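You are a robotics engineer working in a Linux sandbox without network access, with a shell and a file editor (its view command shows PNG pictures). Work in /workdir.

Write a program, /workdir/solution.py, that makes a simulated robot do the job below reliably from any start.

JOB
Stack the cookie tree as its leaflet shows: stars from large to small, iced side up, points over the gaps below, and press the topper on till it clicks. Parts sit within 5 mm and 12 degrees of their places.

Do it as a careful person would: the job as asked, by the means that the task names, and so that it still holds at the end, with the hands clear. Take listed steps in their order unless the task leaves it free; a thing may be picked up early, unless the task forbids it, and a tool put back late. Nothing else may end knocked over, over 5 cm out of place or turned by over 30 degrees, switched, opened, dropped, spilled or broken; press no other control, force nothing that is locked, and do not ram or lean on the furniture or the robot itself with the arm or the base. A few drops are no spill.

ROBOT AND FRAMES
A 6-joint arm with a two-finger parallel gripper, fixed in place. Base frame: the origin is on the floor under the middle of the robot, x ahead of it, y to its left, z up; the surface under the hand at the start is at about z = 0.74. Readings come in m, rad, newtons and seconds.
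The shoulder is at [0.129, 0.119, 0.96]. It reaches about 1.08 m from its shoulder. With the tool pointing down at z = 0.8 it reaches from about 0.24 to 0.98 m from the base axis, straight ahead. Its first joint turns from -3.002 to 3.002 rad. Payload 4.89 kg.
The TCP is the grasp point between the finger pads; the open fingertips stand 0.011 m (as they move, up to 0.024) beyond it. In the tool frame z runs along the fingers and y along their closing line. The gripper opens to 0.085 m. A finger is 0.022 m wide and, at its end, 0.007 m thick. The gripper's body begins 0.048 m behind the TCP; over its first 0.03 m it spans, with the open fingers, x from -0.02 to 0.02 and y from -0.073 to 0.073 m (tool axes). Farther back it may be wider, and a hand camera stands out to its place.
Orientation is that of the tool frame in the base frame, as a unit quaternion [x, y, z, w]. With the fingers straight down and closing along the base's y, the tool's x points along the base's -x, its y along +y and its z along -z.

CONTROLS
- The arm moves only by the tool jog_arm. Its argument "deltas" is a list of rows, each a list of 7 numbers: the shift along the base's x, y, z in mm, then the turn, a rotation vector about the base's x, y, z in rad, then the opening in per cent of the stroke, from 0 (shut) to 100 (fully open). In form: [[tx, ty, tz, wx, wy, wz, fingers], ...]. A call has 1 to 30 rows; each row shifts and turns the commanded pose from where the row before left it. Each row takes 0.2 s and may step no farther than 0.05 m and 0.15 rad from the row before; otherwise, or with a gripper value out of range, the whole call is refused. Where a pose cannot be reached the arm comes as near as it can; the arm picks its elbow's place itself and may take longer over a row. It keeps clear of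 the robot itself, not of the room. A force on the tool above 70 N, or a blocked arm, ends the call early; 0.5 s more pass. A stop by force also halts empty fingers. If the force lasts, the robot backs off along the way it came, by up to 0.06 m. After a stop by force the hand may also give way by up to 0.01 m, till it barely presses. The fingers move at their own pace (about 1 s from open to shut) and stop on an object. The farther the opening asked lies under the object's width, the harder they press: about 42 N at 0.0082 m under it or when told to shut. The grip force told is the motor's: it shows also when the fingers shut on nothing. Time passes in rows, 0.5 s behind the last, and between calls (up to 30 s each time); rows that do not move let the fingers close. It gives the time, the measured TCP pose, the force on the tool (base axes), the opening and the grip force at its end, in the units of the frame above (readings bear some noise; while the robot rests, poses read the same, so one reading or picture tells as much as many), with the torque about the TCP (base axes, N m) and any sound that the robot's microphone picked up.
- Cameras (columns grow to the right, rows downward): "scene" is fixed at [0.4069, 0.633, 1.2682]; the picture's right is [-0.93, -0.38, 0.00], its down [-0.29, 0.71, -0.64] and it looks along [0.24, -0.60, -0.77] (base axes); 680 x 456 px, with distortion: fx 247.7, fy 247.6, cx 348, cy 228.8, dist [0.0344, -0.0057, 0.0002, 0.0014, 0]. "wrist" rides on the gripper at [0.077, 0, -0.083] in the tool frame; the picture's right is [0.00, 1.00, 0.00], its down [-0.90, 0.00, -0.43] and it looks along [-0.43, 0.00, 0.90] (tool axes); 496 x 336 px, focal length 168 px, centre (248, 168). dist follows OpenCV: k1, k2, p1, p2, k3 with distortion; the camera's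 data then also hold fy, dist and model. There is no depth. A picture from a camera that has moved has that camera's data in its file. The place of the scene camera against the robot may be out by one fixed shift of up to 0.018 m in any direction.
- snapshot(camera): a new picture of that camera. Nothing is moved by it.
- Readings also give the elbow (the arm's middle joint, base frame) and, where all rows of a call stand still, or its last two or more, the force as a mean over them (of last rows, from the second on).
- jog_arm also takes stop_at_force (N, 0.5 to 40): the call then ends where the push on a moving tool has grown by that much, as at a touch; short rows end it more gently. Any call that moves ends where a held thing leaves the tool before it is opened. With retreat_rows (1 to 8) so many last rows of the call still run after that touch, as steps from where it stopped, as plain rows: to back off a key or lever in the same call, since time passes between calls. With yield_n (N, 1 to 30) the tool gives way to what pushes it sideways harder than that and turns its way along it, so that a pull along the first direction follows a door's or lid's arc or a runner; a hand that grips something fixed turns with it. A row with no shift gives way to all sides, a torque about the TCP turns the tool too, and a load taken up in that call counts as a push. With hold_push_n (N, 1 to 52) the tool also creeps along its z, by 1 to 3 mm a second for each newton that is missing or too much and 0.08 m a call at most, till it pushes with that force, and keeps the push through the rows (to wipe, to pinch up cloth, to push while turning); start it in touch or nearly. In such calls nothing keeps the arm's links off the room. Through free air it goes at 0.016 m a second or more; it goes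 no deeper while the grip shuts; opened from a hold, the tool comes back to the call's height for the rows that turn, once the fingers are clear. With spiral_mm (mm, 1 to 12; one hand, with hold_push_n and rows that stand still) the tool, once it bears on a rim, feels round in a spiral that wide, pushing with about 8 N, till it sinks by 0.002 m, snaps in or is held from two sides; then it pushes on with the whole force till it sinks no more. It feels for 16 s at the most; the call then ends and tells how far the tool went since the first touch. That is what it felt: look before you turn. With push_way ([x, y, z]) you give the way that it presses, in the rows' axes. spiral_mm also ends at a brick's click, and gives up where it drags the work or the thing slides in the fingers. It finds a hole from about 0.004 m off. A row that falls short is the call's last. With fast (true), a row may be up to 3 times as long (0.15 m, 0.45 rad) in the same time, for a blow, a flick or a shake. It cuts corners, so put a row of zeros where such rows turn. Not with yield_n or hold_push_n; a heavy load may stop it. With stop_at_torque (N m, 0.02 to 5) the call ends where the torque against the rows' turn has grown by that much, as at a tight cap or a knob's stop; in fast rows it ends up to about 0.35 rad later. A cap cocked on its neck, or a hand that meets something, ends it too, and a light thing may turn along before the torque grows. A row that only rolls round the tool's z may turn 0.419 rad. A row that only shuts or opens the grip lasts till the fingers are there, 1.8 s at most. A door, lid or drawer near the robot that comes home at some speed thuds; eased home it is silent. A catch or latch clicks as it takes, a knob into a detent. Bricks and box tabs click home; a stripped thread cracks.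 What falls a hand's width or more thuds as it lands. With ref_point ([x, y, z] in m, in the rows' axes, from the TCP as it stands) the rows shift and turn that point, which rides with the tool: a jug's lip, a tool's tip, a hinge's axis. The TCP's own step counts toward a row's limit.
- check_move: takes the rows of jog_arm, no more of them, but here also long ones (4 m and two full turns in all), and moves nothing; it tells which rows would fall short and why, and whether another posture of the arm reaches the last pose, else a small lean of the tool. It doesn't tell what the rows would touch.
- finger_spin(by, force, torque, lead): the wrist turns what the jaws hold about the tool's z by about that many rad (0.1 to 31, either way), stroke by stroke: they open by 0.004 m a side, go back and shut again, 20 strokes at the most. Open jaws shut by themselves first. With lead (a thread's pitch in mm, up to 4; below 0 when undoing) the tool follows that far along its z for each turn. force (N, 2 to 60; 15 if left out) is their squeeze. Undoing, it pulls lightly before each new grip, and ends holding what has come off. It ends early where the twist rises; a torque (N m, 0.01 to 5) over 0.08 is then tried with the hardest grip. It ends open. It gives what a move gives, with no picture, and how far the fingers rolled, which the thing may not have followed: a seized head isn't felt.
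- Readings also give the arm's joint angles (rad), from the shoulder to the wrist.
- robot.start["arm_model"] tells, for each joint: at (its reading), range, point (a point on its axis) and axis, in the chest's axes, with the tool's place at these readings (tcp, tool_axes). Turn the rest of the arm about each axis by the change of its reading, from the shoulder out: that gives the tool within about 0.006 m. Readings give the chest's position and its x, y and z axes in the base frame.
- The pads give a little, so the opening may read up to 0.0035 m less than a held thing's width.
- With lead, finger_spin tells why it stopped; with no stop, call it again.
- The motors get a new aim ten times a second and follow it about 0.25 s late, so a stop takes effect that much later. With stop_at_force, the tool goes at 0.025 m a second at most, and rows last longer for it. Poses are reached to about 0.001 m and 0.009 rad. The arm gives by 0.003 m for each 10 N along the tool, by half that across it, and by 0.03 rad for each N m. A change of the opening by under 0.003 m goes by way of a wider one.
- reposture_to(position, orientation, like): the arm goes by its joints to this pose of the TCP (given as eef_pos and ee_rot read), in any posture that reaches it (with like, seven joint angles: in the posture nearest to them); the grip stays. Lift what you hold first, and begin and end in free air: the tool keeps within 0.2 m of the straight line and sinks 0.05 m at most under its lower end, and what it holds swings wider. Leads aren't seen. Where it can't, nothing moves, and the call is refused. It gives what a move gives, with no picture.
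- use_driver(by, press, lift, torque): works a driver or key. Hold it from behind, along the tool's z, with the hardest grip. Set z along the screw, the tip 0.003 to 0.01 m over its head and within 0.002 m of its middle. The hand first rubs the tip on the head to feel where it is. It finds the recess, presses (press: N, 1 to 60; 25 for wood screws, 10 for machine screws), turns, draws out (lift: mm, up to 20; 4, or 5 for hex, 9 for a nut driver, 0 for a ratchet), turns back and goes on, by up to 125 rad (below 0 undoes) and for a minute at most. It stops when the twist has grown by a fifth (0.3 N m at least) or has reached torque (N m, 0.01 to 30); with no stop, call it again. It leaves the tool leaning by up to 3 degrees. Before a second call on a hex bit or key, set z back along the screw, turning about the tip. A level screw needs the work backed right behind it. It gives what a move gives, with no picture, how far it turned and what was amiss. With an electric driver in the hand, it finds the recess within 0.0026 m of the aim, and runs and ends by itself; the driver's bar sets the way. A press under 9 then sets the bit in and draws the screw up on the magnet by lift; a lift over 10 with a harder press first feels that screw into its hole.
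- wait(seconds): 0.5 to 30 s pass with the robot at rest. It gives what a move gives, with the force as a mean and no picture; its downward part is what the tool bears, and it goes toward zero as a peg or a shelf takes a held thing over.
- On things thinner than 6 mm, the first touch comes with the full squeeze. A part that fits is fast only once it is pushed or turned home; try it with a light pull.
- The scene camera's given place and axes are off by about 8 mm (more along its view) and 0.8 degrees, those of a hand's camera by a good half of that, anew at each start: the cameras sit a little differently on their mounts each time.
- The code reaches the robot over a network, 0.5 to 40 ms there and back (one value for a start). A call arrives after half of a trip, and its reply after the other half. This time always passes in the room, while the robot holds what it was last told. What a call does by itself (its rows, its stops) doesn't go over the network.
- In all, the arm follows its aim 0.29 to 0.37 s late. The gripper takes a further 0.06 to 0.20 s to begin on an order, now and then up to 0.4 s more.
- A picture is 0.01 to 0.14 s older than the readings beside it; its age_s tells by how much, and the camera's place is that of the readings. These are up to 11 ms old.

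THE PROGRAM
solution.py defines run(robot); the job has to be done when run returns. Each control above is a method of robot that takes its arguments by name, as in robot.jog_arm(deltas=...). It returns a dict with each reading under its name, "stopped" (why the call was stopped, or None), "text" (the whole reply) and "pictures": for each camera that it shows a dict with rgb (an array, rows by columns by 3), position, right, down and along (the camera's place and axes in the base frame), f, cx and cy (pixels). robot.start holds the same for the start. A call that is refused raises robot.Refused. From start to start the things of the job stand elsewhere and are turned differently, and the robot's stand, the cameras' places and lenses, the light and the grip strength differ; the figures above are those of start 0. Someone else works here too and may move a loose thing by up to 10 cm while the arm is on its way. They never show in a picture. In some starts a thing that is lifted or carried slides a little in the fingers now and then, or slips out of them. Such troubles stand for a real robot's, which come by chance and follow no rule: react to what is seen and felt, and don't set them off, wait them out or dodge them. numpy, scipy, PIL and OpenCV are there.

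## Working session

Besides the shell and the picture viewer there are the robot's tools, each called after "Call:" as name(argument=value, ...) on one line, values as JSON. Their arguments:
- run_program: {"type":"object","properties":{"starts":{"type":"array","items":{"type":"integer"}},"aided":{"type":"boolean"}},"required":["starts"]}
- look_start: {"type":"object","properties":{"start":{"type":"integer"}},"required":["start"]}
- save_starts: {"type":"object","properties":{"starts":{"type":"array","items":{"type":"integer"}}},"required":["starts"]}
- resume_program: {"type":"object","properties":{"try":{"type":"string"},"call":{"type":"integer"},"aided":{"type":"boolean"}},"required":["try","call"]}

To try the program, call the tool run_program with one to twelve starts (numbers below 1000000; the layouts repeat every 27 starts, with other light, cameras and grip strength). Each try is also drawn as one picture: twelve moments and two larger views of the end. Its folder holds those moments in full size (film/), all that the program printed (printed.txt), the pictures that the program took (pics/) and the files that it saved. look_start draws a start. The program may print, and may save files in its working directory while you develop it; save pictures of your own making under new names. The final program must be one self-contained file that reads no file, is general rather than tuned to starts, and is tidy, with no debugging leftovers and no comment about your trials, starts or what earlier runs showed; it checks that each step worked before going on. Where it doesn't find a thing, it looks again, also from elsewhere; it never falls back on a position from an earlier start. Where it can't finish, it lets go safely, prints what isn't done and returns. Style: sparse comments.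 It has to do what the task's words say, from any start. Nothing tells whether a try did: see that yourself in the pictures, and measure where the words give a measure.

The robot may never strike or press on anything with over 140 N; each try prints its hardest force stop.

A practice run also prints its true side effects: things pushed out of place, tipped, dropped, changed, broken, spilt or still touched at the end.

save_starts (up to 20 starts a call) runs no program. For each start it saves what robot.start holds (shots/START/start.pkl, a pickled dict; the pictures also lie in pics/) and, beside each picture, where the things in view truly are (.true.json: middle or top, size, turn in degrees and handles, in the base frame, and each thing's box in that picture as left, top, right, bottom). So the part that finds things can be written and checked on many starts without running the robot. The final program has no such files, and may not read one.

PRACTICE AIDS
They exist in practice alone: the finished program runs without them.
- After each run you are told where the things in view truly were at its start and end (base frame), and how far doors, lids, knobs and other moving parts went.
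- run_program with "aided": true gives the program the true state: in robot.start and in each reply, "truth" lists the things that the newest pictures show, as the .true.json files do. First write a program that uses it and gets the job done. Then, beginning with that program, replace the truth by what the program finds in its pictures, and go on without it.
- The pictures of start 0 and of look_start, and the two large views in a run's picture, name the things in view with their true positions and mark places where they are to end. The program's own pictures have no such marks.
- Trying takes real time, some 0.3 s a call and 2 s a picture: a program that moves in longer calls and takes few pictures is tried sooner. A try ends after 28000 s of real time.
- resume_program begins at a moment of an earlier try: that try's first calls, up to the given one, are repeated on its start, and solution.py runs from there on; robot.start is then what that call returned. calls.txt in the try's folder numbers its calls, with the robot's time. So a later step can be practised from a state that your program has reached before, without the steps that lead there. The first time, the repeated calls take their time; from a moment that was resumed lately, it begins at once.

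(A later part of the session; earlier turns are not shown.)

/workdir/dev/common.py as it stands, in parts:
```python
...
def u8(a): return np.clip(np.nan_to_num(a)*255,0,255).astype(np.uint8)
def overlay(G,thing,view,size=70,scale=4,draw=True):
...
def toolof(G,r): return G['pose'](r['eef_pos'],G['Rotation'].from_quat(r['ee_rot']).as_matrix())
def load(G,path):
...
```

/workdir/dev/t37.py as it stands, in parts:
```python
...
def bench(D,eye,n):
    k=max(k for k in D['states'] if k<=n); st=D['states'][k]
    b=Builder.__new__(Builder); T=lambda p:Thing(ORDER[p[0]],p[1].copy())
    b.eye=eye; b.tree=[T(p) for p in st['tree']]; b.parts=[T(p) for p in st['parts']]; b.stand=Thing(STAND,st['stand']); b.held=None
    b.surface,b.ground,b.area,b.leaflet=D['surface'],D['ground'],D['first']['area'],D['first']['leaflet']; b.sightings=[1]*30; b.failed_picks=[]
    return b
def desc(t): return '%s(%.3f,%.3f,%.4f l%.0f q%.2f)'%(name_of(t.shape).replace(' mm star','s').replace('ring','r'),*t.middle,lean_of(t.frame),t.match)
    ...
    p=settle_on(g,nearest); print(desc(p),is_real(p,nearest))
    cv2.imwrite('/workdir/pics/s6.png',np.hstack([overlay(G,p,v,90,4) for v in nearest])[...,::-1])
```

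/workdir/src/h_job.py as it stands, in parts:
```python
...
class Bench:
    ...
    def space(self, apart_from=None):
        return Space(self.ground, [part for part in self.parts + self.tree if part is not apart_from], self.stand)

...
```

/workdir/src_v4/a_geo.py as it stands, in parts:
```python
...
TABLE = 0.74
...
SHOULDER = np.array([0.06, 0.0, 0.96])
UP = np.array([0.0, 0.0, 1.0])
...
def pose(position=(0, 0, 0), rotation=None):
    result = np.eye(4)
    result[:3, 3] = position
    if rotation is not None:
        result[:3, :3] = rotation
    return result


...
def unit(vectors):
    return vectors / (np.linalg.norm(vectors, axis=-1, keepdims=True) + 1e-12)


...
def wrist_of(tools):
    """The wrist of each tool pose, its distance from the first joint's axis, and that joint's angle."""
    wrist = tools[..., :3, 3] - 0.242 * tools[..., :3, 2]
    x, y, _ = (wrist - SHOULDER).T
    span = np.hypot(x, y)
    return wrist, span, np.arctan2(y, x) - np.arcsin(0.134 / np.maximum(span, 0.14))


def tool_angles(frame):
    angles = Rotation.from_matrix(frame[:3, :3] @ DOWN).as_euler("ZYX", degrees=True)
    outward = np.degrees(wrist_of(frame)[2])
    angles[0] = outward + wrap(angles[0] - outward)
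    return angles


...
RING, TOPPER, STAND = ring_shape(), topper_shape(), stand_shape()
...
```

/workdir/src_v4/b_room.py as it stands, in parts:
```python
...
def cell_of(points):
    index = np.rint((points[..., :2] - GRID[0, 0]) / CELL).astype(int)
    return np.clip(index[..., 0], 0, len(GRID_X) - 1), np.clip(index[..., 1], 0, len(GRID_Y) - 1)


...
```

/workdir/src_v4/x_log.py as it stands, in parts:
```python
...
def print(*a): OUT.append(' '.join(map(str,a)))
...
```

```bash
cd /workdir && grep -v -E "stand [12] q0.[5-9]" runs/026_start52/log.txt | sed -E 's/(survey [0-9]+ [^)]*\)).*/\1/' | cut -c1-140 | awk '/^\[442/{c=42} c>0{print;c--}'; echo; grep -v -E "stand [12] q0.[5-9]" runs/026_start43/log.txt | cut -c1-260 | grep -B4 -A6 "Trying"
```

```text
[442 804s]   take 44s(0.808,-0.092,0.7480 l0 q1.05) 
[447 812s]   fetched True style 20 44 1 ang [-11. -20.  -0.] w 0.0438 off [-0.1  0.  -0.8]
[449 816s]   load q0.63 up -1.0 hinge -4.1 yaw 0.5
[456 827s]   load q0.61 up -0.0 hinge 0.2 yaw 0.1
[458 829s]   let go at 44s(0.796,0.099,0.9325 l0 q0.00) F [-0.6, 0.2, 0.7] ang [ 30. -24.  -0.]
[461 832s]   inspect True 1 44s(0.796,0.099,0.9328 l1 q0.63) q0.63 dyaw -0.4 dz -0.2
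[466 841s]   tree surplus 11 turn 90 0(0) 0(0) -11(0) -0(0) -1(0) 1(0) -0(0) -1(?)
[466 841s]   OFF 44 mm star
[468 844s]   take 44s(0.797,0.099,0.9330 l0 q0.00) 
   [481] ['stopped in row 3: touch'] F[-0.2, 0.2, 0.3] w0.0437 z0.7659
[482 868s]   let go at 44s(0.623,0.141,0.7404 l0 q0.00) F [-0.3, 0.1, 2.8] ang [ 15. -20.  -0.]
[484 871s]   aside 44s(0.622,0.142,0.7400 l0 q0.00)
[484 871s]   OFF ring
[486 877s]   take r(0.797,0.099,0.9220 l0 q0.00) TRUE d[-0. -0.  0.] tilt 0 size 24
[497 899s]   let go at r(0.727,-0.069,0.7481 l0 q0.00) F [-0.6, -0.3, 0.5] ang [  0. -20.  -0.]
[499 902s]   aside r(0.728,-0.068,0.7480 l0 q0.00)
[499 902s]   OFF 54 mm star
[501 908s]   take 54s(0.797,0.099,0.9100 l0 q0.00) TRUE d[ 1. -0. -0.] tilt 0 size 54
[513 932s]   let go at 54s(0.624,0.040,0.7408 l0 q0.00) F [0.7, 0.2, 0.2] ang [  0. -20.  -0.]
[515 935s]   aside 54s(0.624,0.040,0.7400 l0 q0.00)
[515 935s]   OFF ring
[517 940s]   take r(0.797,0.099,0.8990 l0 q0.00) TRUE d[ 1. -0.  0.] tilt 0 size 24
[526 962s]   let go at r(0.638,-0.051,0.7403 l0 q0.00) F [-0.5, 0.1, -1.0] ang [  0. -20.   0.]
[528 965s]   aside r(0.638,-0.050,0.7400 l0 q0.00)
[528 965s]   OFF 64 mm star
[530 970s]   take 64s(0.797,0.099,0.8870 l0 q0.00) TRUE d[ 1.  1. -0.] tilt 0 size 64
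[541 995s]   let go at 64s(0.584,0.248,0.7407 l0 q0.00) F [1.0, 0.3, 0.2] ang [ 30. -20.   0.]
[543 998s]   aside 64s(0.584,0.248,0.7400 l0 q0.00)
[543 998s]   OFF ring
[545 1004s]   take r(0.797,0.099,0.8760 l0 q0.00) TRUE d[ 1. -0.  0.] tilt 0 size 24
   [558] ['stopped in row 4: touch'] F[-0.5, -0.5, 0.7] w0.0239 z0.7751
[559 1034s]   let go at r(0.733,0.271,0.7479 l0 q0.00) F [0.6, -0.6, 1.8] ang [ 15. -27.  -0.]
[561 1036s]   aside r(0.732,0.270,0.7480 l0 q0.00)
[561 1036s]   OFF 74 mm star
[563 1043s]   take 74s(0.797,0.099,0.8640 l0 q0.00) TRUE d[-0. -0. -0.] tilt 0 size 74
[573 1070s]   let go at 74s(0.614,-0.153,0.7407 l0 q0.00) F [-0.2, -0.5, -0.2] ang [-15. -34.   0.]
[575 1073s]   aside 74s(0.614,-0.152,0.7400 l0 q0.00)
[575 1073s]   OFF ring
[577 1078s]   take r(0.797,0.099,0.8530 l0 q0.00) TRUE d[ 1.  1. -1.] tilt 0 size 24
[588 1106s]   let go at r(0.803,-0.082,0.7489 l0 q0.00) F [0.7, 0.5, -0.1] ang [  0. -27.  -0.]
[590 1109s]   aside r(0.804,-0.082,0.7480 l0 q0.00)
[590 1109s]   OFF 84 mm star

   [287] ["out of reach, approached as far as the arm can: row 1 (row 1: the arm would meet the robot's body; short by 0.032 m and 0.0 rad)"] F[-0.1, 0.7, 0.2] w0.0382 z0.8177
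   [288] ["out of reach, approached as far as the arm can: row 1 (row 1: the arm would meet the robot's body; short by 0.032 m and 0.0 rad)"] F[-0.1, -0.1, 0.2] w0.0382 z0.8177
   [289] ["out of reach, approached as far as the arm can: row 1 (row 1: the arm would meet the robot's body; short by 0.032 m and 0.0 rad)"] F[-1.0, 0.2, 0.8] w0.0382 z0.8177
   [290] ["out of reach, approached as far as the arm can: row 1 (row 1: the arm would meet the robot's body; short by 0.032 m and 0.0 rad)"] F[0.5, -0.5, 0.3] w0.0382 z0.8177
Trying again: the fingers missed the ring.
[294 569s] ADD 10 ring
[301 587s]   take r(0.396,0.073,0.7400 l0 q0.85) TRUE d[0. 0. 0.] tilt 0 size 24
[306 595s]   fetched True style 27 24 1 ang [164. -28.   5.] w 0.0224 off [ 4.9  0.  -3.6]
[312 607s]   load q0.78 up -0.6 hinge 0.0 yaw -0.0
[321 626s]   let go at r(0.557,0.082,0.8768 l0 q0.00) F [-1.0, 0.2, 3.9] ang [ 15. -27.   0.]
[324 630s]   inspect True 1 r(0.556,0.083,0.8754 l0 q0.73) q0.73 dyaw 1.7 dz -0.6
```

```bash
cd /workdir && grep -l "out of reach" runs/02*/log.txt; grep -h "out of reach" runs/02*/log.txt | cut -c1-230 | head; cat > dev/t59.py <<'E'
from t37 import *
import t37; globals().update(vars(t37))
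D=pickle.load(open('/workdir/runs/026_start43/D.pkl','rb'))
for n,k,o in D['log']:
    if 276<=n<=306:
        t=toolof(G,o); w,span,sw=wrist_of(t); print(n,len(k['deltas']),t[:3,3].round(3),tool_angles(t).round(),'wrist',w.round(3),'%.3f'%span,np.round(o['joint angles'],2),o['elbow'])
E
OMP_NUM_THREADS=1 python dev/t59.py; cat runs/026_start43/calls.txt | sed -n 285,288p
```

```text
runs/026_start43/log.txt
   [281] ["out of reach, approached as far as the arm can: row 6 (row 6: the arm would meet the robot's body; short by 0.002 m and 0.087 rad)"] F[0.2, 0.2, -0.8] w0.0851 z0.8177
   [285] ["out of reach, approached as far as the arm can: row 1 (row 1: the arm would meet the robot's body; short by 0.008 m and 0.017 rad)"] F[0.1, -0.8, -0.4] w0.0382 z0.8177
   [286] ["out of reach, approached as far as the arm can: row 1 (row 1: the arm would meet the robot's body; short by 0.008 m and 0.0 rad)"] F[-0.4, 0.2, 0.6] w0.0382 z0.8177
   [287] ["out of reach, approached as far as the arm can: row 1 (row 1: the arm would meet the robot's body; short by 0.032 m and 0.0 rad)"] F[-0.1, 0.7, 0.2] w0.0382 z0.8177
   [288] ["out of reach, approached as far as the arm can: row 1 (row 1: the arm would meet the robot's body; short by 0.032 m and 0.0 rad)"] F[-0.1, -0.1, 0.2] w0.0382 z0.8177
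   [289] ["out of reach, approached as far as the arm can: row 1 (row 1: the arm would meet the robot's body; short by 0.032 m and 0.0 rad)"] F[-1.0, 0.2, 0.8] w0.0382 z0.8177
   [290] ["out of reach, approached as far as the arm can: row 1 (row 1: the arm would meet the robot's body; short by 0.032 m and 0.0 rad)"] F[0.5, -0.5, 0.3] w0.0382 z0.8177
277 14 [0.395 0.071 0.802] [18. -0. -0.] wrist [0.394 0.072 1.044] 0.342 [-0.19  0.05  0.    2.57  2.62  1.57 -0.51] [0.0825, 0.0056, 1.3868]
279 22 [0.393 0.069 0.813] [ 66. -30.   1.] wrist [ 0.348 -0.042  1.023] 0.291 [-0.62 -0.05  0.    2.71  2.53  1.07 -1.82] [0.0444, 0.017, 1.3849]
281 30 [0.394 0.07  0.818] [ 52. -28.   1.] wrist [ 0.327 -0.022  1.031] 0.268 [-0.61 -0.09  0.    2.78  2.7   1.08 -1.52] [0.0329, 0.0243, 1.3812]
282 1 [0.394 0.07  0.818] [ 52. -28.   1.] wrist [ 0.327 -0.022  1.031] 0.268 [-0.61 -0.09  0.    2.78  2.7   1.08 -1.52] [0.0329, 0.0243, 1.3812]
284 1 [0.394 0.07  0.818] [ 52. -28.   1.] wrist [ 0.327 -0.022  1.031] 0.268 [-0.61 -0.09  0.    2.78  2.7   1.08 -1.52] [0.0329, 0.0243, 1.3812]
285 4 [0.394 0.07  0.818] [ 52. -28.   1.] wrist [ 0.327 -0.022  1.031] 0.268 [-0.61 -0.09  0.    2.78  2.7   1.08 -1.52] [0.0329, 0.0243, 1.3812]
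286 5 [0.394 0.07  0.818] [ 52. -28.   1.] wrist [ 0.327 -0.022  1.031] 0.268 [-0.61 -0.09  0.    2.78  2.7   1.08 -1.52] [0.0329, 0.0243, 1.3812]
287 1 [0.394 0.07  0.818] [ 52. -28.   1.] wrist [ 0.327 -0.022  1.031] 0.268 [-0.61 -0.09  0.    2.78  2.7   1.08 -1.52] [0.0329, 0.0243, 1.3812]
288 1 [0.394 0.07  0.818] [ 52. -28.   1.] wrist [ 0.327 -0.022  1.031] 0.268 [-0.61 -0.09  0.    2.78  2.7   1.08 -1.52] [0.0329, 0.0243, 1.3812]
289 1 [0.394 0.07  0.818] [ 52. -28.   1.] wrist [ 0.327 -0.022  1.031] 0.268 [-0.61 -0.09  0.    2.78  2.7   1.08 -1.52] [0.0329, 0.0243, 1.3812]
290 1 [0.394 0.07  0.818] [ 52. -28.   1.] wrist [ 0.327 -0.022  1.031] 0.268 [-0.61 -0.09  0.    2.78  2.7   1.08 -1.52] [0.0329, 0.0243, 1.3812]
291 3 [0.394 0.07  0.818] [ 52. -28.   1.] wrist [ 0.327 -0.022  1.031] 0.268 [-0.61 -0.09  0.    2.78  2.7   1.08 -1.52] [0.0329, 0.0243, 1.3812]
292 1 [0.394 0.07  0.818] [ 52. -28.   1.] wrist [ 0.327 -0.022  1.031] 0.268 [-0.61 -0.09  0.    2.78  2.7   1.08 -1.52] [0.0329, 0.0243, 1.3812]
293 1 [0.394 0.07  0.818] [ 52. -28.   1.] wrist [ 0.327 -0.022  1.031] 0.268 [-0.61 -0.09  0.    2.78  2.7   1.08 -1.52] [0.0329, 0.0243, 1.3812]
294 13 [0.398 0.052 0.991] [ 52. -28.   1.] wrist [ 0.331 -0.041  1.204] 0.274 [-0.66 -0.6   0.    2.44  1.83  1.08 -1.58] [-0.124, 0.1508, 1.3133]
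295 27 [0.395 0.074 0.802] [110. -27.  31.] wrist [0.545 0.026 0.986] 0.486 [-0.23  0.35  0.    2.12  1.77  1.52 -2.3 ] [0.2064, -0.0247, 1.3598]
296 1 [0.395 0.074 0.802] [110. -27.  31.] wrist [0.545 0.026 0.986] 0.486 [-0.23  0.35  0.    2.12  1.76  1.52 -2.3 ] [0.2064, -0.0247, 1.3598]
298 17 [0.396 0.073 0.81 ] [165. -28.   5.] wrist [0.512 0.062 1.023] 0.456 [-0.16  0.23  0.    2.22  1.96  1.61 -3.06] [0.1616, -0.0098, 1.3739]
300 1 [0.396 0.073 0.81 ] [165. -28.   5.] wrist [0.512 0.062 1.023] 0.456 [-0.16  0.23  0.    2.22  1.96  1.61 -3.06] [0.1616, -0.0098, 1.3739]
301 4 [0.395 0.068 0.812] [164. -28.   5.] wrist [0.51  0.055 1.025] 0.454 [-0.18  0.22  0.    2.22  1.95  1.6  -3.05] [0.156, -0.0099, 1.3785]
302 5 [0.395 0.067 0.772] [164. -28.   5.] wrist [0.51  0.054 0.985] 0.453 [-0.18  0.32  0.    2.25  2.08  1.6  -3.05] [0.1927, -0.0171, 1.3635]
303 1 [0.395 0.068 0.772] [164. -28.   5.] wrist [0.51  0.055 0.985] 0.454 [-0.18  0.32  0.    2.25  2.08  1.6  -3.05] [0.1927, -0.0171, 1.3635]
304 3 [0.395 0.069 0.767] [164. -28.   5.] wrist [0.51  0.056 0.98 ] 0.453 [-0.18  0.34  0.    2.26  2.09  1.6  -3.05] [0.1976, -0.0155, 1.36]
305 1 [0.395 0.069 0.767] [164. -28.   5.] wrist [0.51  0.056 0.98 ] 0.453 [-0.18  0.34  0.    2.26  2.09  1.6  -3.05] [0.1976, -0.0155, 1.36]
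306 4 [0.394 0.068 0.813] [164. -28.   5.] wrist [0.509 0.055 1.025] 0.453 [-0.18  0.22  0.    2.22  1.95  1.6  -3.05] [0.1518, -0.0115, 1.3753]
285 557.5 s jog_arm
286 558.4 s jog_arm
287 559.3 s jog_arm
288 560.2 s jog_arm
```

```bash
cd /workdir && cat > dev/t60.py <<'E'
from t37 import *
import t37; globals().update(vars(t37))
R=[]
for f in sorted(glob.glob('/workdir/runs/02[4-6]*/D.pkl')):
    D=pickle.load(open(f,'rb'))
    T=np.array([toolof(G,o) for n,k,o in D['log']]); J=np.array([o['joint angles'] for n,k,o in D['log']])
    wrist, span, swing = wrist_of(T); out = np.c_[np.cos(swing), np.sin(swing), 0 * swing]; side = np.cross(UP, out)
    knee = wrist + 0.1 * unit(np.cross(side, T[:, :3, 2])); ahead, rise = ((knee - SHOULDER) * out).sum(1), knee[:, 2] - SHOULDER[2]
    k=J[:,3].argmax(); R.append((J[k,3],f[14:-6],ahead[k].round(3),np.hypot(ahead,rise)[k].round(3),span[k].round(3),tool_angles(T[k]).round(),J[k].round(2)))
for r in sorted(R,key=lambda r:-r[0])[:9]: print(*r)
E
OMP_NUM_THREADS=1 python dev/t60.py; cat dry.sh; cat > dev/t61.py <<'E'
from t37 import *
import t37; globals().update(vars(t37))
D,eye=load(G,'/workdir/runs/026_start50/D.pkl'); b=bench(D,eye,500); b.turn=90.
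p=[p for p in b.parts if p.shape is RING][0]; p.frame=pose((.671,.158,.74)); print(desc(p))
h=b.space().height; i,j=cell_of(p.middle); im=u8((h[i-50:i+50,j-50:j+50]-TABLE)/.03)
v=[q for q in D['pics'] if q['n']==461][0]['view']
cv2.imwrite('/workdir/pics/s6.png',np.hstack([cv2.resize(im[::-1,::-1],None,fx=4,fy=4,interpolation=0)[...,None].repeat(3,2),overlay(G,p,v,100,4,False)])[...,::-1])
E
OMP_NUM_THREADS=1 python dev/t61.py
```

```text
2.782 026_start43 0.132 0.149 0.268 [ 52. -28.   1.] [-0.61 -0.09  0.    2.78  2.7   1.08 -1.52]
2.752 024_start35 0.16 0.161 0.282 [ 16. -29.   2.] [-0.01  0.27  0.    2.75  3.49  1.4  -0.25]
2.752 024_start37 0.16 0.161 0.277 [ -1. -41.   2.] [-0.66  0.52  0.    2.75  3.87  1.14 -0.51]
2.751 024_start34 0.161 0.162 0.284 [ -1. -27.   0.] [-0.27  0.5   0.    2.75  3.71  1.45 -0.23]
2.749 024_start38 0.162 0.163 0.293 [ 39. -20.  -0.] [-0.4   0.28  0.    2.75  3.2   1.26 -1.05]
2.747 026_start50 0.163 0.164 0.291 [  4. -20.  -0.] [-0.45  0.35  0.    2.75  3.41  1.4  -0.5 ]
2.744 025_start45 0.163 0.165 0.286 [  6. -27.  -0.] [ 0.05  0.26  0.    2.74  3.47  1.55 -0.05]
2.738 024_start30 0.166 0.166 0.29 [  4. -27.   1.] [-0.38  0.48  0.    2.74  3.65  1.35 -0.4 ]
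2.737 026_start47 0.162 0.168 0.294 [ 51. -20.   0.] [-0.9   0.14  0.    2.74  2.8   1.23 -1.8 ]
cd /workdir; export OMP_NUM_THREADS=1
python3 dev/dry.py 0 1 2 3 4 6 7 8 9 10 11 12 $X1 > /tmp/a.txt 2>&1 & python3 dev/dry.py 15 16 17 18 19 20 21 22 23 24 25 26 $X2 > /tmp/b.txt 2>&1; wait; cat /tmp/a.txt /tmp/b.txt
r(0.671,0.158,0.7455 l0 q0.00)
```

```bash
cd /workdir; wc -l src/*.py; cat src/a_geo.py src/b_room.py src/c_arm.py
```

```text
  279 src/a_geo.py
  128 src/b_room.py
   72 src/c_arm.py
   91 src/d_view.py
  137 src/e_fit.py
  333 src/f_find.py
  139 src/g_plan.py
  620 src/h_job.py
   40 src/x_collect.py
   18 src/x_drop.py
   30 src/x_exp1.py
   94 src/x_log.py
   15 src/x_resume.py
    2 src/x_survey.py
 1998 total
"""Stack the cookie tree: a ring and a star in turn, large to small, then the topper."""
import contextlib
import copy
import itertools
from collections import namedtuple

import cv2
import numpy as np
from scipy.spatial.transform import Rotation

TABLE = 0.74
BOARD_THICK, LEAFLET_WIDTH = 0.008, 0.42
BASE_RADIUS, BASE_THICK = 0.075, 0.021
ROD_RADIUS, ROD_TOP = 0.0042, 0.2193
RING_RADIUS, RING_THICK, HOLE_RADIUS = 0.012, 0.011, 0.005
STAR_RADII = [0.057 - 0.005 * k for k in range(8)]
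STAR_THICK, STAR_TIP = 0.012, 0.0024
SOCKET_RADIUS, SOCKET_HEIGHT = 0.0102, 0.017
PLATE_RADIUS, PLATE_THICK, TOPPER_HEIGHT = 0.017, 0.0086, 0.0463

STROKE = 0.0853
PAD = 0.011
SHOULDER = np.array([0.06, 0.0, 0.96])
UP = np.array([0.0, 0.0, 1.0])
DOWN = np.diag([-1.0, 1.0, -1.0])


class Setback(Exception):
    """A step went wrong and may be tried again."""


class NoWay(Setback):
    """The hand cannot get there."""


class GiveUp(Exception):
    """The job cannot be finished."""


# ---------------------------------------------------------------- poses

def pose(position=(0, 0, 0), rotation=None):
    result = np.eye(4)
    result[:3, 3] = position
    if rotation is not None:
        result[:3, :3] = rotation
    return result


def spin(axis, degrees):
    return Rotation.from_euler(axis, degrees, degrees=True).as_matrix()


def aim(heading, tilt):
    """Tool axes with the fingers leaning towards heading and the camera behind them."""
    return spin("ZY", [heading, -tilt]) @ DOWN


def twist(six):
    return pose(six[:3], Rotation.from_rotvec(six[3:]).as_matrix())


def shifted(frame, shift):
    return pose(frame[:3, 3] + shift, frame[:3, :3])


def inverse(frame):
    return pose(-frame[:3, :3].T @ frame[:3, 3], frame[:3, :3].T)


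def carry(frame, points):
    return points @ np.swapaxes(frame[..., :3, :3], -1, -2) + frame[..., None, :3, 3]


def unit(vectors):
    return vectors / (np.linalg.norm(vectors, axis=-1, keepdims=True) + 1e-12)


def wrap(degrees, period=360.0):
    return (degrees + period / 2) % period - period / 2


def level(heading):
    return np.array([np.cos(np.radians(heading)), np.sin(np.radians(heading)), 0.0])


def yaw_of(frame):
    return np.degrees(np.arctan2(frame[1, 0], frame[0, 0]))


def lean_of(frame):
    return np.degrees(np.arccos(np.clip(frame[2, 2], -1, 1)))


def bearing(point):
    return np.degrees(np.arctan2(point[1], point[0] - SHOULDER[0]))


def apart(a, b):
    return np.linalg.norm((a[:3, 3] - b[:3, 3])[:2])


def wrist_of(tools):
    """The wrist of each tool pose, its distance from the first joint's axis, and that joint's angle."""
    wrist = tools[..., :3, 3] - 0.242 * tools[..., :3, 2]
    x, y, _ = (wrist - SHOULDER).T
    span = np.hypot(x, y)
    return wrist, span, np.arctan2(y, x) - np.arcsin(0.134 / np.maximum(span, 0.14))


def tool_angles(frame):
    angles = Rotation.from_matrix(frame[:3, :3] @ DOWN).as_euler("ZYX", degrees=True)
    outward = np.degrees(wrist_of(frame)[2])
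    angles[0] = outward + wrap(angles[0] - outward)
    return angles


def line(start, end, step, turn=7.0, ease=False):
    """Tool poses from start (left out) to end; the wrist never turns through its limit."""
    a, b = tool_angles(start), tool_angles(end)
    length = max(np.linalg.norm(end[:3, 3] - start[:3, 3]) / step, np.abs(b - a).sum() / turn)
    count = int(length * (1.3 if ease else 1.0)) + 1
    share = np.arange(1, count + 1)[:, None] / count
    if ease:
        share = 0.4 * share + 0.6 * share ** 2 * (3 - 2 * share)
    poses = np.tile(np.eye(4), (count, 1, 1))
    poses[:, :3, :3] = spin("ZYX", a + share * (b - a)) @ DOWN
    poses[:, :3, 3] = start[:3, 3] + share * (end[:3, 3] - start[:3, 3])
    return poses


# ---------------------------------------------------------------- shapes

def circle(radius, z, count=32):
    angle = np.arange(count) * 2 * np.pi / count
    return np.c_[radius * np.cos(angle), radius * np.sin(angle), np.full(count, z)]


def prism(outline, shift):
    return np.vstack([outline, outline + shift])


def corners(box):
    return np.array(list(itertools.product(*box)))


def star_outline(radius, valley, tip, points=6):
    half = np.pi / points
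    point = np.array([[valley * np.cos(half), -valley * np.sin(half), 0],
                      [radius, -tip, 0], [radius, tip, 0]])
    return np.vstack([point @ spin("z", k * 360 / points).T for k in range(points)])


def star_pieces(outline, shift):
    points = [np.roll(outline, -k, axis=0)[:4] for k in range(0, len(outline), 3)]
    return [prism(flat, shift) for flat in points + [outline[::3]]]


class Shape:
    """Convex pieces and closed surface lines, each with the kind of edge it shows."""

    def __init__(self, kind, radius, height, pieces, lines=()):
        self.kind, self.radius, self.height = kind, radius, height
        self.pieces, self.lines = pieces, lines
        self.points = np.vstack([piece for piece, _ in pieces])


def star_shape(radius):
    outline = star_outline(radius - 0.0004, max(0.46 * radius, 0.014), STAR_TIP)
    pieces = [(piece, "warm") for piece in star_pieces(outline, STAR_THICK * UP)]
    icing = 0.837 * outline + (STAR_THICK + 0.0002) * UP
    holes = [(circle(HOLE_RADIUS, z, 16), "hole") for z in (0, STAR_THICK)]
    return Shape("star", radius, STAR_THICK, pieces, [(icing, "icing")] + holes)


def ring_shape():
    rim = circle(RING_RADIUS, 0)
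    lines = [(rim + z * UP, "any") for z in (0, RING_THICK)]
    lines += [(circle(HOLE_RADIUS, z, 16), "hole") for z in (0.0015, RING_THICK - 0.0015)]
    return Shape("ring", RING_RADIUS, RING_THICK, [(prism(rim, RING_THICK * UP), "any")], lines)


def topper_shape():
    socket = prism(circle(SOCKET_RADIUS, 0), SOCKET_HEIGHT * UP)
    outline = star_outline(PLATE_RADIUS, 0.0088, 0.0003, 5) @ spin("y", -90).T
    outline += [PLATE_THICK / -2, 0, TOPPER_HEIGHT - PLATE_RADIUS]
    pieces = [socket] + star_pieces(outline, [PLATE_THICK, 0, 0])
    return Shape("topper", PLATE_RADIUS, TOPPER_HEIGHT, [(piece, "warm") for piece in pieces])


def stand_shape(covered=0.0):
    """The stand, with its rod hidden up to the given height over the base."""
    rod = np.vstack([circle(ROD_RADIUS, BASE_THICK + covered), circle(ROD_RADIUS, ROD_TOP - 0.0015),
                     circle(0.0025, ROD_TOP)])
    return Shape("stand", BASE_RADIUS, ROD_TOP, [(rod, "warm")], [(circle(BASE_RADIUS, BASE_THICK, 64), "any")])


STARS = [star_shape(radius) for radius in STAR_RADII]
RING, TOPPER, STAND = ring_shape(), topper_shape(), stand_shape()
ORDER = [shape for star in STARS for shape in (RING, star)] + [TOPPER]


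class Thing:
    """A shape whose frame stands in the middle of its underside; match is the share of its edges seen."""

    def __init__(self, shape, frame, match=0.0):
        self.shape, self.frame, self.match = shape, frame, match

    @property
    def middle(self):
        return self.frame[:3, 3] + self.frame[:3, 2] * self.shape.height / 2

    @property
    def points(self):
        return carry(self.frame, self.shape.points)

    def flipped(self):
        return Thing(self.shape, self.frame @ flip(self.shape.height), self.match)


def flip(height):
    return pose(height * UP, spin("x", 180))


def ranked(things):
    return sorted(things, key=lambda thing: -thing.match)


def fingertip(opening):
    """How far the fingertips stand beyond the TCP; they swing on an arc."""
    return np.sqrt(0.05706 ** 2 - (opening / 2 - 0.0052) ** 2) - 0.0323


def hand_boxes(opening):
    """Boxes in the tool frame; the first four are the fingers."""
    tip, y = fingertip(opening), opening / 2
    finger = [((-PAD, PAD), (y, y + 0.0075), (tip - 0.037, tip)),
              ((-PAD, PAD), (y, y + 0.014), (tip - 0.037, tip - 0.008))]
    knuckle = [((-0.02, 0.02), (y - 0.004, y + 0.031), (-0.07, tip - 0.033))]
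    body = [((-0.02, 0.02), (-0.04, 0.04), (-0.09, -0.048)),
            ((-0.02, 0.02), (-0.068, 0.068), (-0.115, -0.065)),
            ((-0.039, 0.039), (-0.039, 0.039), (-0.2, -0.092)),
            ((-0.057, -0.03), (-0.023, 0.023), (-0.125, -0.095)),
            ((0.062, 0.104), (-0.018, 0.018), (-0.122, -0.086)),
            ((0.035, 0.07), (-0.01, 0.01), (-0.135, -0.105))]

    def both(boxes):
        return boxes + [(xs, (-ys[1], -ys[0]), zs) for xs, ys, zs in boxes]

    return np.array(both(finger) + both(knuckle) + body)


def box_skin(box, spacing):
    axes = [np.linspace(low, high, int((high - low) / spacing) + 2) for low, high in box]
    grid = np.stack(np.meshgrid(*axes), -1).reshape(-1, 3)
    return grid[((grid == box[:, 0]) | (grid == box[:, 1])).any(1)]


def arm_links(tools):
    """Whether each tool pose is in easy reach, and the links as (end, end, radius)."""
    wrist, span, swing = wrist_of(tools)
    out = np.c_[np.cos(swing), np.sin(swing), 0 * swing]
    side = np.cross(UP, out)
    back = np.cross(side, tools[:, :3, 2])
    knee = wrist + 0.1 * unit(back)
    ahead, rise = ((knee - SHOULDER) * out).sum(1), knee[:, 2] - SHOULDER[2]
    stretch = np.hypot(ahead, rise)
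    slope = np.arctan2(rise, ahead) + np.arccos(
        np.clip((0.425 ** 2 - 0.392 ** 2 + stretch ** 2) / (0.85 * stretch), -1, 1))
    elbow = SHOULDER + 0.425 * (out * np.cos(slope)[:, None] + UP * np.sin(slope)[:, None])
    roll = (tools[:, :3, 1] * side).sum(1)
    easy = ((stretch < 0.811) & (ahead > 0.16) & (span > 0.27) & (roll > -0.96)
            & (np.linalg.norm(back, axis=1) > 0.4))
    links = [(SHOULDER + 0.138 * side, elbow + 0.138 * side, 0.06),
             (elbow, elbow + 0.14 * side, 0.065),
             (elbow + 0.007 * side, knee - 0.127 * side, 0.06),
             (knee - 0.147 * side, knee, 0.056), (knee, wrist, 0.056)]
    return easy, links


# ---------------------------------------------------------------- free space

CELL = 0.002
GRID_X, GRID_Y = np.arange(0.1, 1.3, CELL), np.arange(-0.8, 1.0, CELL)
GRID = np.stack(np.meshgrid(GRID_X, GRID_Y, indexing="ij"), -1)


def cell_of(points):
    index = np.rint((points[..., :2] - GRID[0, 0]) / CELL).astype(int)
    return np.clip(index[..., 0], 0, len(GRID_X) - 1), np.clip(index[..., 1], 0, len(GRID_Y) - 1)


def around(point, radius):
    return np.linalg.norm(GRID - point[:2], axis=2) < radius


def disc(radius):
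    reach = int(round(radius / CELL))
    return cv2.getStructuringElement(cv2.MORPH_ELLIPSE, (2 * reach + 1,) * 2)


def paint(image, points, value):
    """Fill the outline of a convex piece into a map of the table."""
    cells = (points[:, 1::-1] - GRID[0, 0, ::-1]) / CELL
    cv2.fillConvexPoly(image, cv2.convexHull(np.rint(cells * 16).astype(np.int32)), value, shift=4)


class Space:
    """A height map of what stands on the table, and the rod."""

    def __init__(self, ground, things=(), stand=None):
        height = ground.copy()
        pieces = [carry(thing.frame, piece) for thing in things for piece, _ in thing.shape.pieces]
        self.rod = None
        if stand is not None:
            pieces.append(carry(stand.frame, STAND.lines[0][0]))
            self.rod = stand.frame[:3, 3] + np.linspace(BASE_THICK, ROD_TOP, 41)[:, None] * UP
        layer = np.zeros_like(height)
        for piece in sorted(pieces, key=lambda piece: piece[:, 2].max()):
            paint(layer, piece, float(piece[:, 2].max()))
        self.height = np.maximum(height, layer)
        self.grown = {}

    def under(self, points, margin):
        if margin not in self.grown:
            kernel = disc(margin) if margin < 0.02 else np.ones(disc(margin).shape, np.uint8)
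            self.grown[margin] = cv2.dilate(self.height, kernel)
        return self.grown[margin][cell_of(points)]

    def above(self, tools, points, margin, gap):
        points = carry(tools, points)
        return (points[..., 2] - self.under(points, margin)).min(1) > gap

    def arm_free(self, tools, slack):
        free, links = arm_links(tools)
        for a, b, radius in links:
            spine = a[:, None] + np.linspace(0, 1, 6)[:, None] * (b - a)[:, None]
            free &= (spine[..., 2] - self.under(spine, 0.05)).min(1) > radius
            if self.rod is not None:
                to_rod, axis = self.rod[::4] - a[:, None], (b - a)[:, None]
                share = np.clip((to_rod * axis).sum(2) / (axis ** 2).sum(2), 0, 1)
                distance = np.linalg.norm(to_rod - share[..., None] * axis, axis=2).min(1)
                free &= distance > radius + 0.012 + slack
        return free

    def rod_gap(self, tools, boxes):
        if self.rod is None:
            return np.ones(len(tools))
        rod = ((self.rod - tools[:, None, :3, 3]) @ tools[:, :3, :3])[:, :, None]
        outside = np.maximum(np.maximum(boxes[..., 0] - rod, rod - boxes[..., 1]), 0)
        return np.linalg.norm(outside, axis=3).min((1, 2)) - ROD_RADIUS

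    def free(self, tools, opening, load=None, margin=0.002, gap=0.0, threaded=False):
        """Which tool poses keep arm, hand and load (a Thing in the tool frame) off everything."""
        tools = np.reshape(tools, (-1, 4, 4))
        free = self.arm_free(tools, gap)
        tools, boxes = tools[free], hand_boxes(opening)
        if not len(tools):
            return free
        fingers = np.vstack([box_skin(box, 0.005) for box in boxes[:4]])
        body = np.vstack([box_skin(box, 0.02) for box in boxes[4:]])
        clear = self.above(tools, fingers, margin, gap) & self.above(tools, body, 0.01, gap + 0.002)
        clear &= self.rod_gap(tools, boxes[6 * threaded:]) > 0.004 + gap
        if load is not None:
            clear &= self.above(tools, carry(load.frame, load.shape.points), 0.01, gap)
            extent = np.c_[load.shape.points.min(0), load.shape.points.max(0)]
            clear &= self.rod_gap(tools @ load.frame, extent[None]) > 0.004 + gap
        free[free] = clear
        return free

    def route(self, start, goal, opening, load=None):
        """Corner poses of a free way from start to goal, or None."""
        def passable(a, b):
            poses = line(a, b, 0.01, 4.0)
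            from_ends = np.min([np.linalg.norm(poses[:, :3, 3] - end[:3, 3], axis=1)
                                for end in (start, goal)], axis=0)
            far = from_ends > 0.04
            leaving = np.linalg.norm(poses[:, :3, 3] - start[:3, 3], axis=1) < 0.04
            near = ~far & ~(leaving & hemmed_in & (b[2, 3] > a[2, 3] + 0.02))
            return (self.free(poses[far], opening, load, 0.01, 0.01).all()
                    and self.free(poses[near], opening, load, 0.004, 0.001).all())

        def exits(end):
            inward = -level(bearing(end[:3, 3]))
            upright = aim(tool_angles(end)[0], 15)
            for height in (end[2, 3] + 0.04, 0.9, 1.02, 1.08):
                for pull, rotation in itertools.product((0, 0.06, 0.15, -0.06), (end[:3, :3], upright)):
                    if height >= end[2, 3]:
                        yield pose(end[:3, 3] + (height - end[2, 3]) * UP + pull * inward, rotation)

        def length(way):
            return sum(np.linalg.norm(b[:3, 3] - a[:3, 3]) + 0.03 for a, b in zip(way, way[1:]))

        hemmed_in = not self.free(start, opening, load, 0.004, 0.001)[0]
        if passable(start, goal):
            return [goal]
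        firsts = [start] + [p for p in exits(start) if passable(start, p)]
        lasts = [goal] + [p for p in exits(goal) if passable(p, goal)]
        ways = sorted(([start, a, b, goal] for a in firsts for b in lasts), key=length)
        hub = pose((0.55, 0.15, 1.06), aim(10, 10))
        for middle in ([], [hub]):
            for _, a, b, _ in ways[:: 1 + len(ways) // 150]:
                way = [a] + middle + [b]
                if all(passable(p, q) for p, q in zip(way, way[1:])):
                    return [p for p in way if p is not start and p is not goal] + [goal]
        return None



# ---------------------------------------------------------------- motion

class Arm:
    """Moves the tool by absolute poses: target is where it is told to be, tool where it is."""

    def __init__(self, robot):
        self.robot = robot
        self.read(robot.start)
        self.target, self.opening = self.tool, STROKE
        self.clicked = False

    def read(self, reply):
        self.reply, self.width = reply, reply["width"]
        self.tool = pose(reply["eef_pos"], Rotation.from_quat(reply["ee_rot"]).as_matrix())

    def send(self, poses, **options):
        """Go through these poses; tells if a touch that was asked for ended the move."""
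        for first in range(0, len(poses), 30):
            rows = []
            for step in poses[first:first + 30]:
                turn = Rotation.from_matrix(step[:3, :3] @ self.target[:3, :3].T).as_rotvec()
                shift = 1000 * (step[:3, 3] - self.target[:3, 3])
                rows.append([float(v) for v in (*shift, *turn, min(100, 100 * self.opening / STROKE))])
                self.target = step
            self.read(self.robot.jog_arm(deltas=rows, **options))
            self.clicked |= any(sound in str(self.reply.get("heard")) for sound in ("snap", "click"))
            stopped = self.reply["stopped"]
            if stopped or "yield_n" in options:
                self.target = self.tool
            if stopped and "as was asked" not in stopped:
                raise Setback(stopped.split(";")[0])
            if stopped:
                return True
        return False

    def follow(self, way, step=0.045):
        ends = [self.target] + list(way)
        self.send([p for a, b in zip(ends, ends[1:]) for p in (*line(a, b, step, ease=True), b)])

    def move_by(self, shift):
        self.follow([shifted(self.target, shift)], 0.02)

    def lower(self, depth, step, force, **options):
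        """Go down by this much; tells if something bars the way. A touch counts once it repeats."""
        bottom, touch = self.target[2, 3] - depth, np.inf
        for _ in range(12):
            way = line(self.target, shifted(self.target, (bottom - self.target[2, 3]) * UP), step)
            if self.send(way[:30], stop_at_force=force, **options):
                if self.tool[2, 3] > touch - 0.0004:
                    break
                touch = self.tool[2, 3]
            elif len(way) <= 30:
                return False
        return True

    def grip(self, opening):
        self.opening = float(np.clip(opening, 0, STROKE))
        self.send([self.target])

    def holding(self):
        self.send([self.target])
        return self.width > self.opening + 0.001 and self.reply["finger_force"] > 2

    def settle(self, goal):
        """The joints stick a little: nudge until the readings agree with the goal."""
        for _ in range(4):
            error = goal[:3, 3] - self.tool[:3, 3]
            if np.linalg.norm(error) < 0.0006:
                break
            self.send([shifted(self.target, 0.7 * error)])
```

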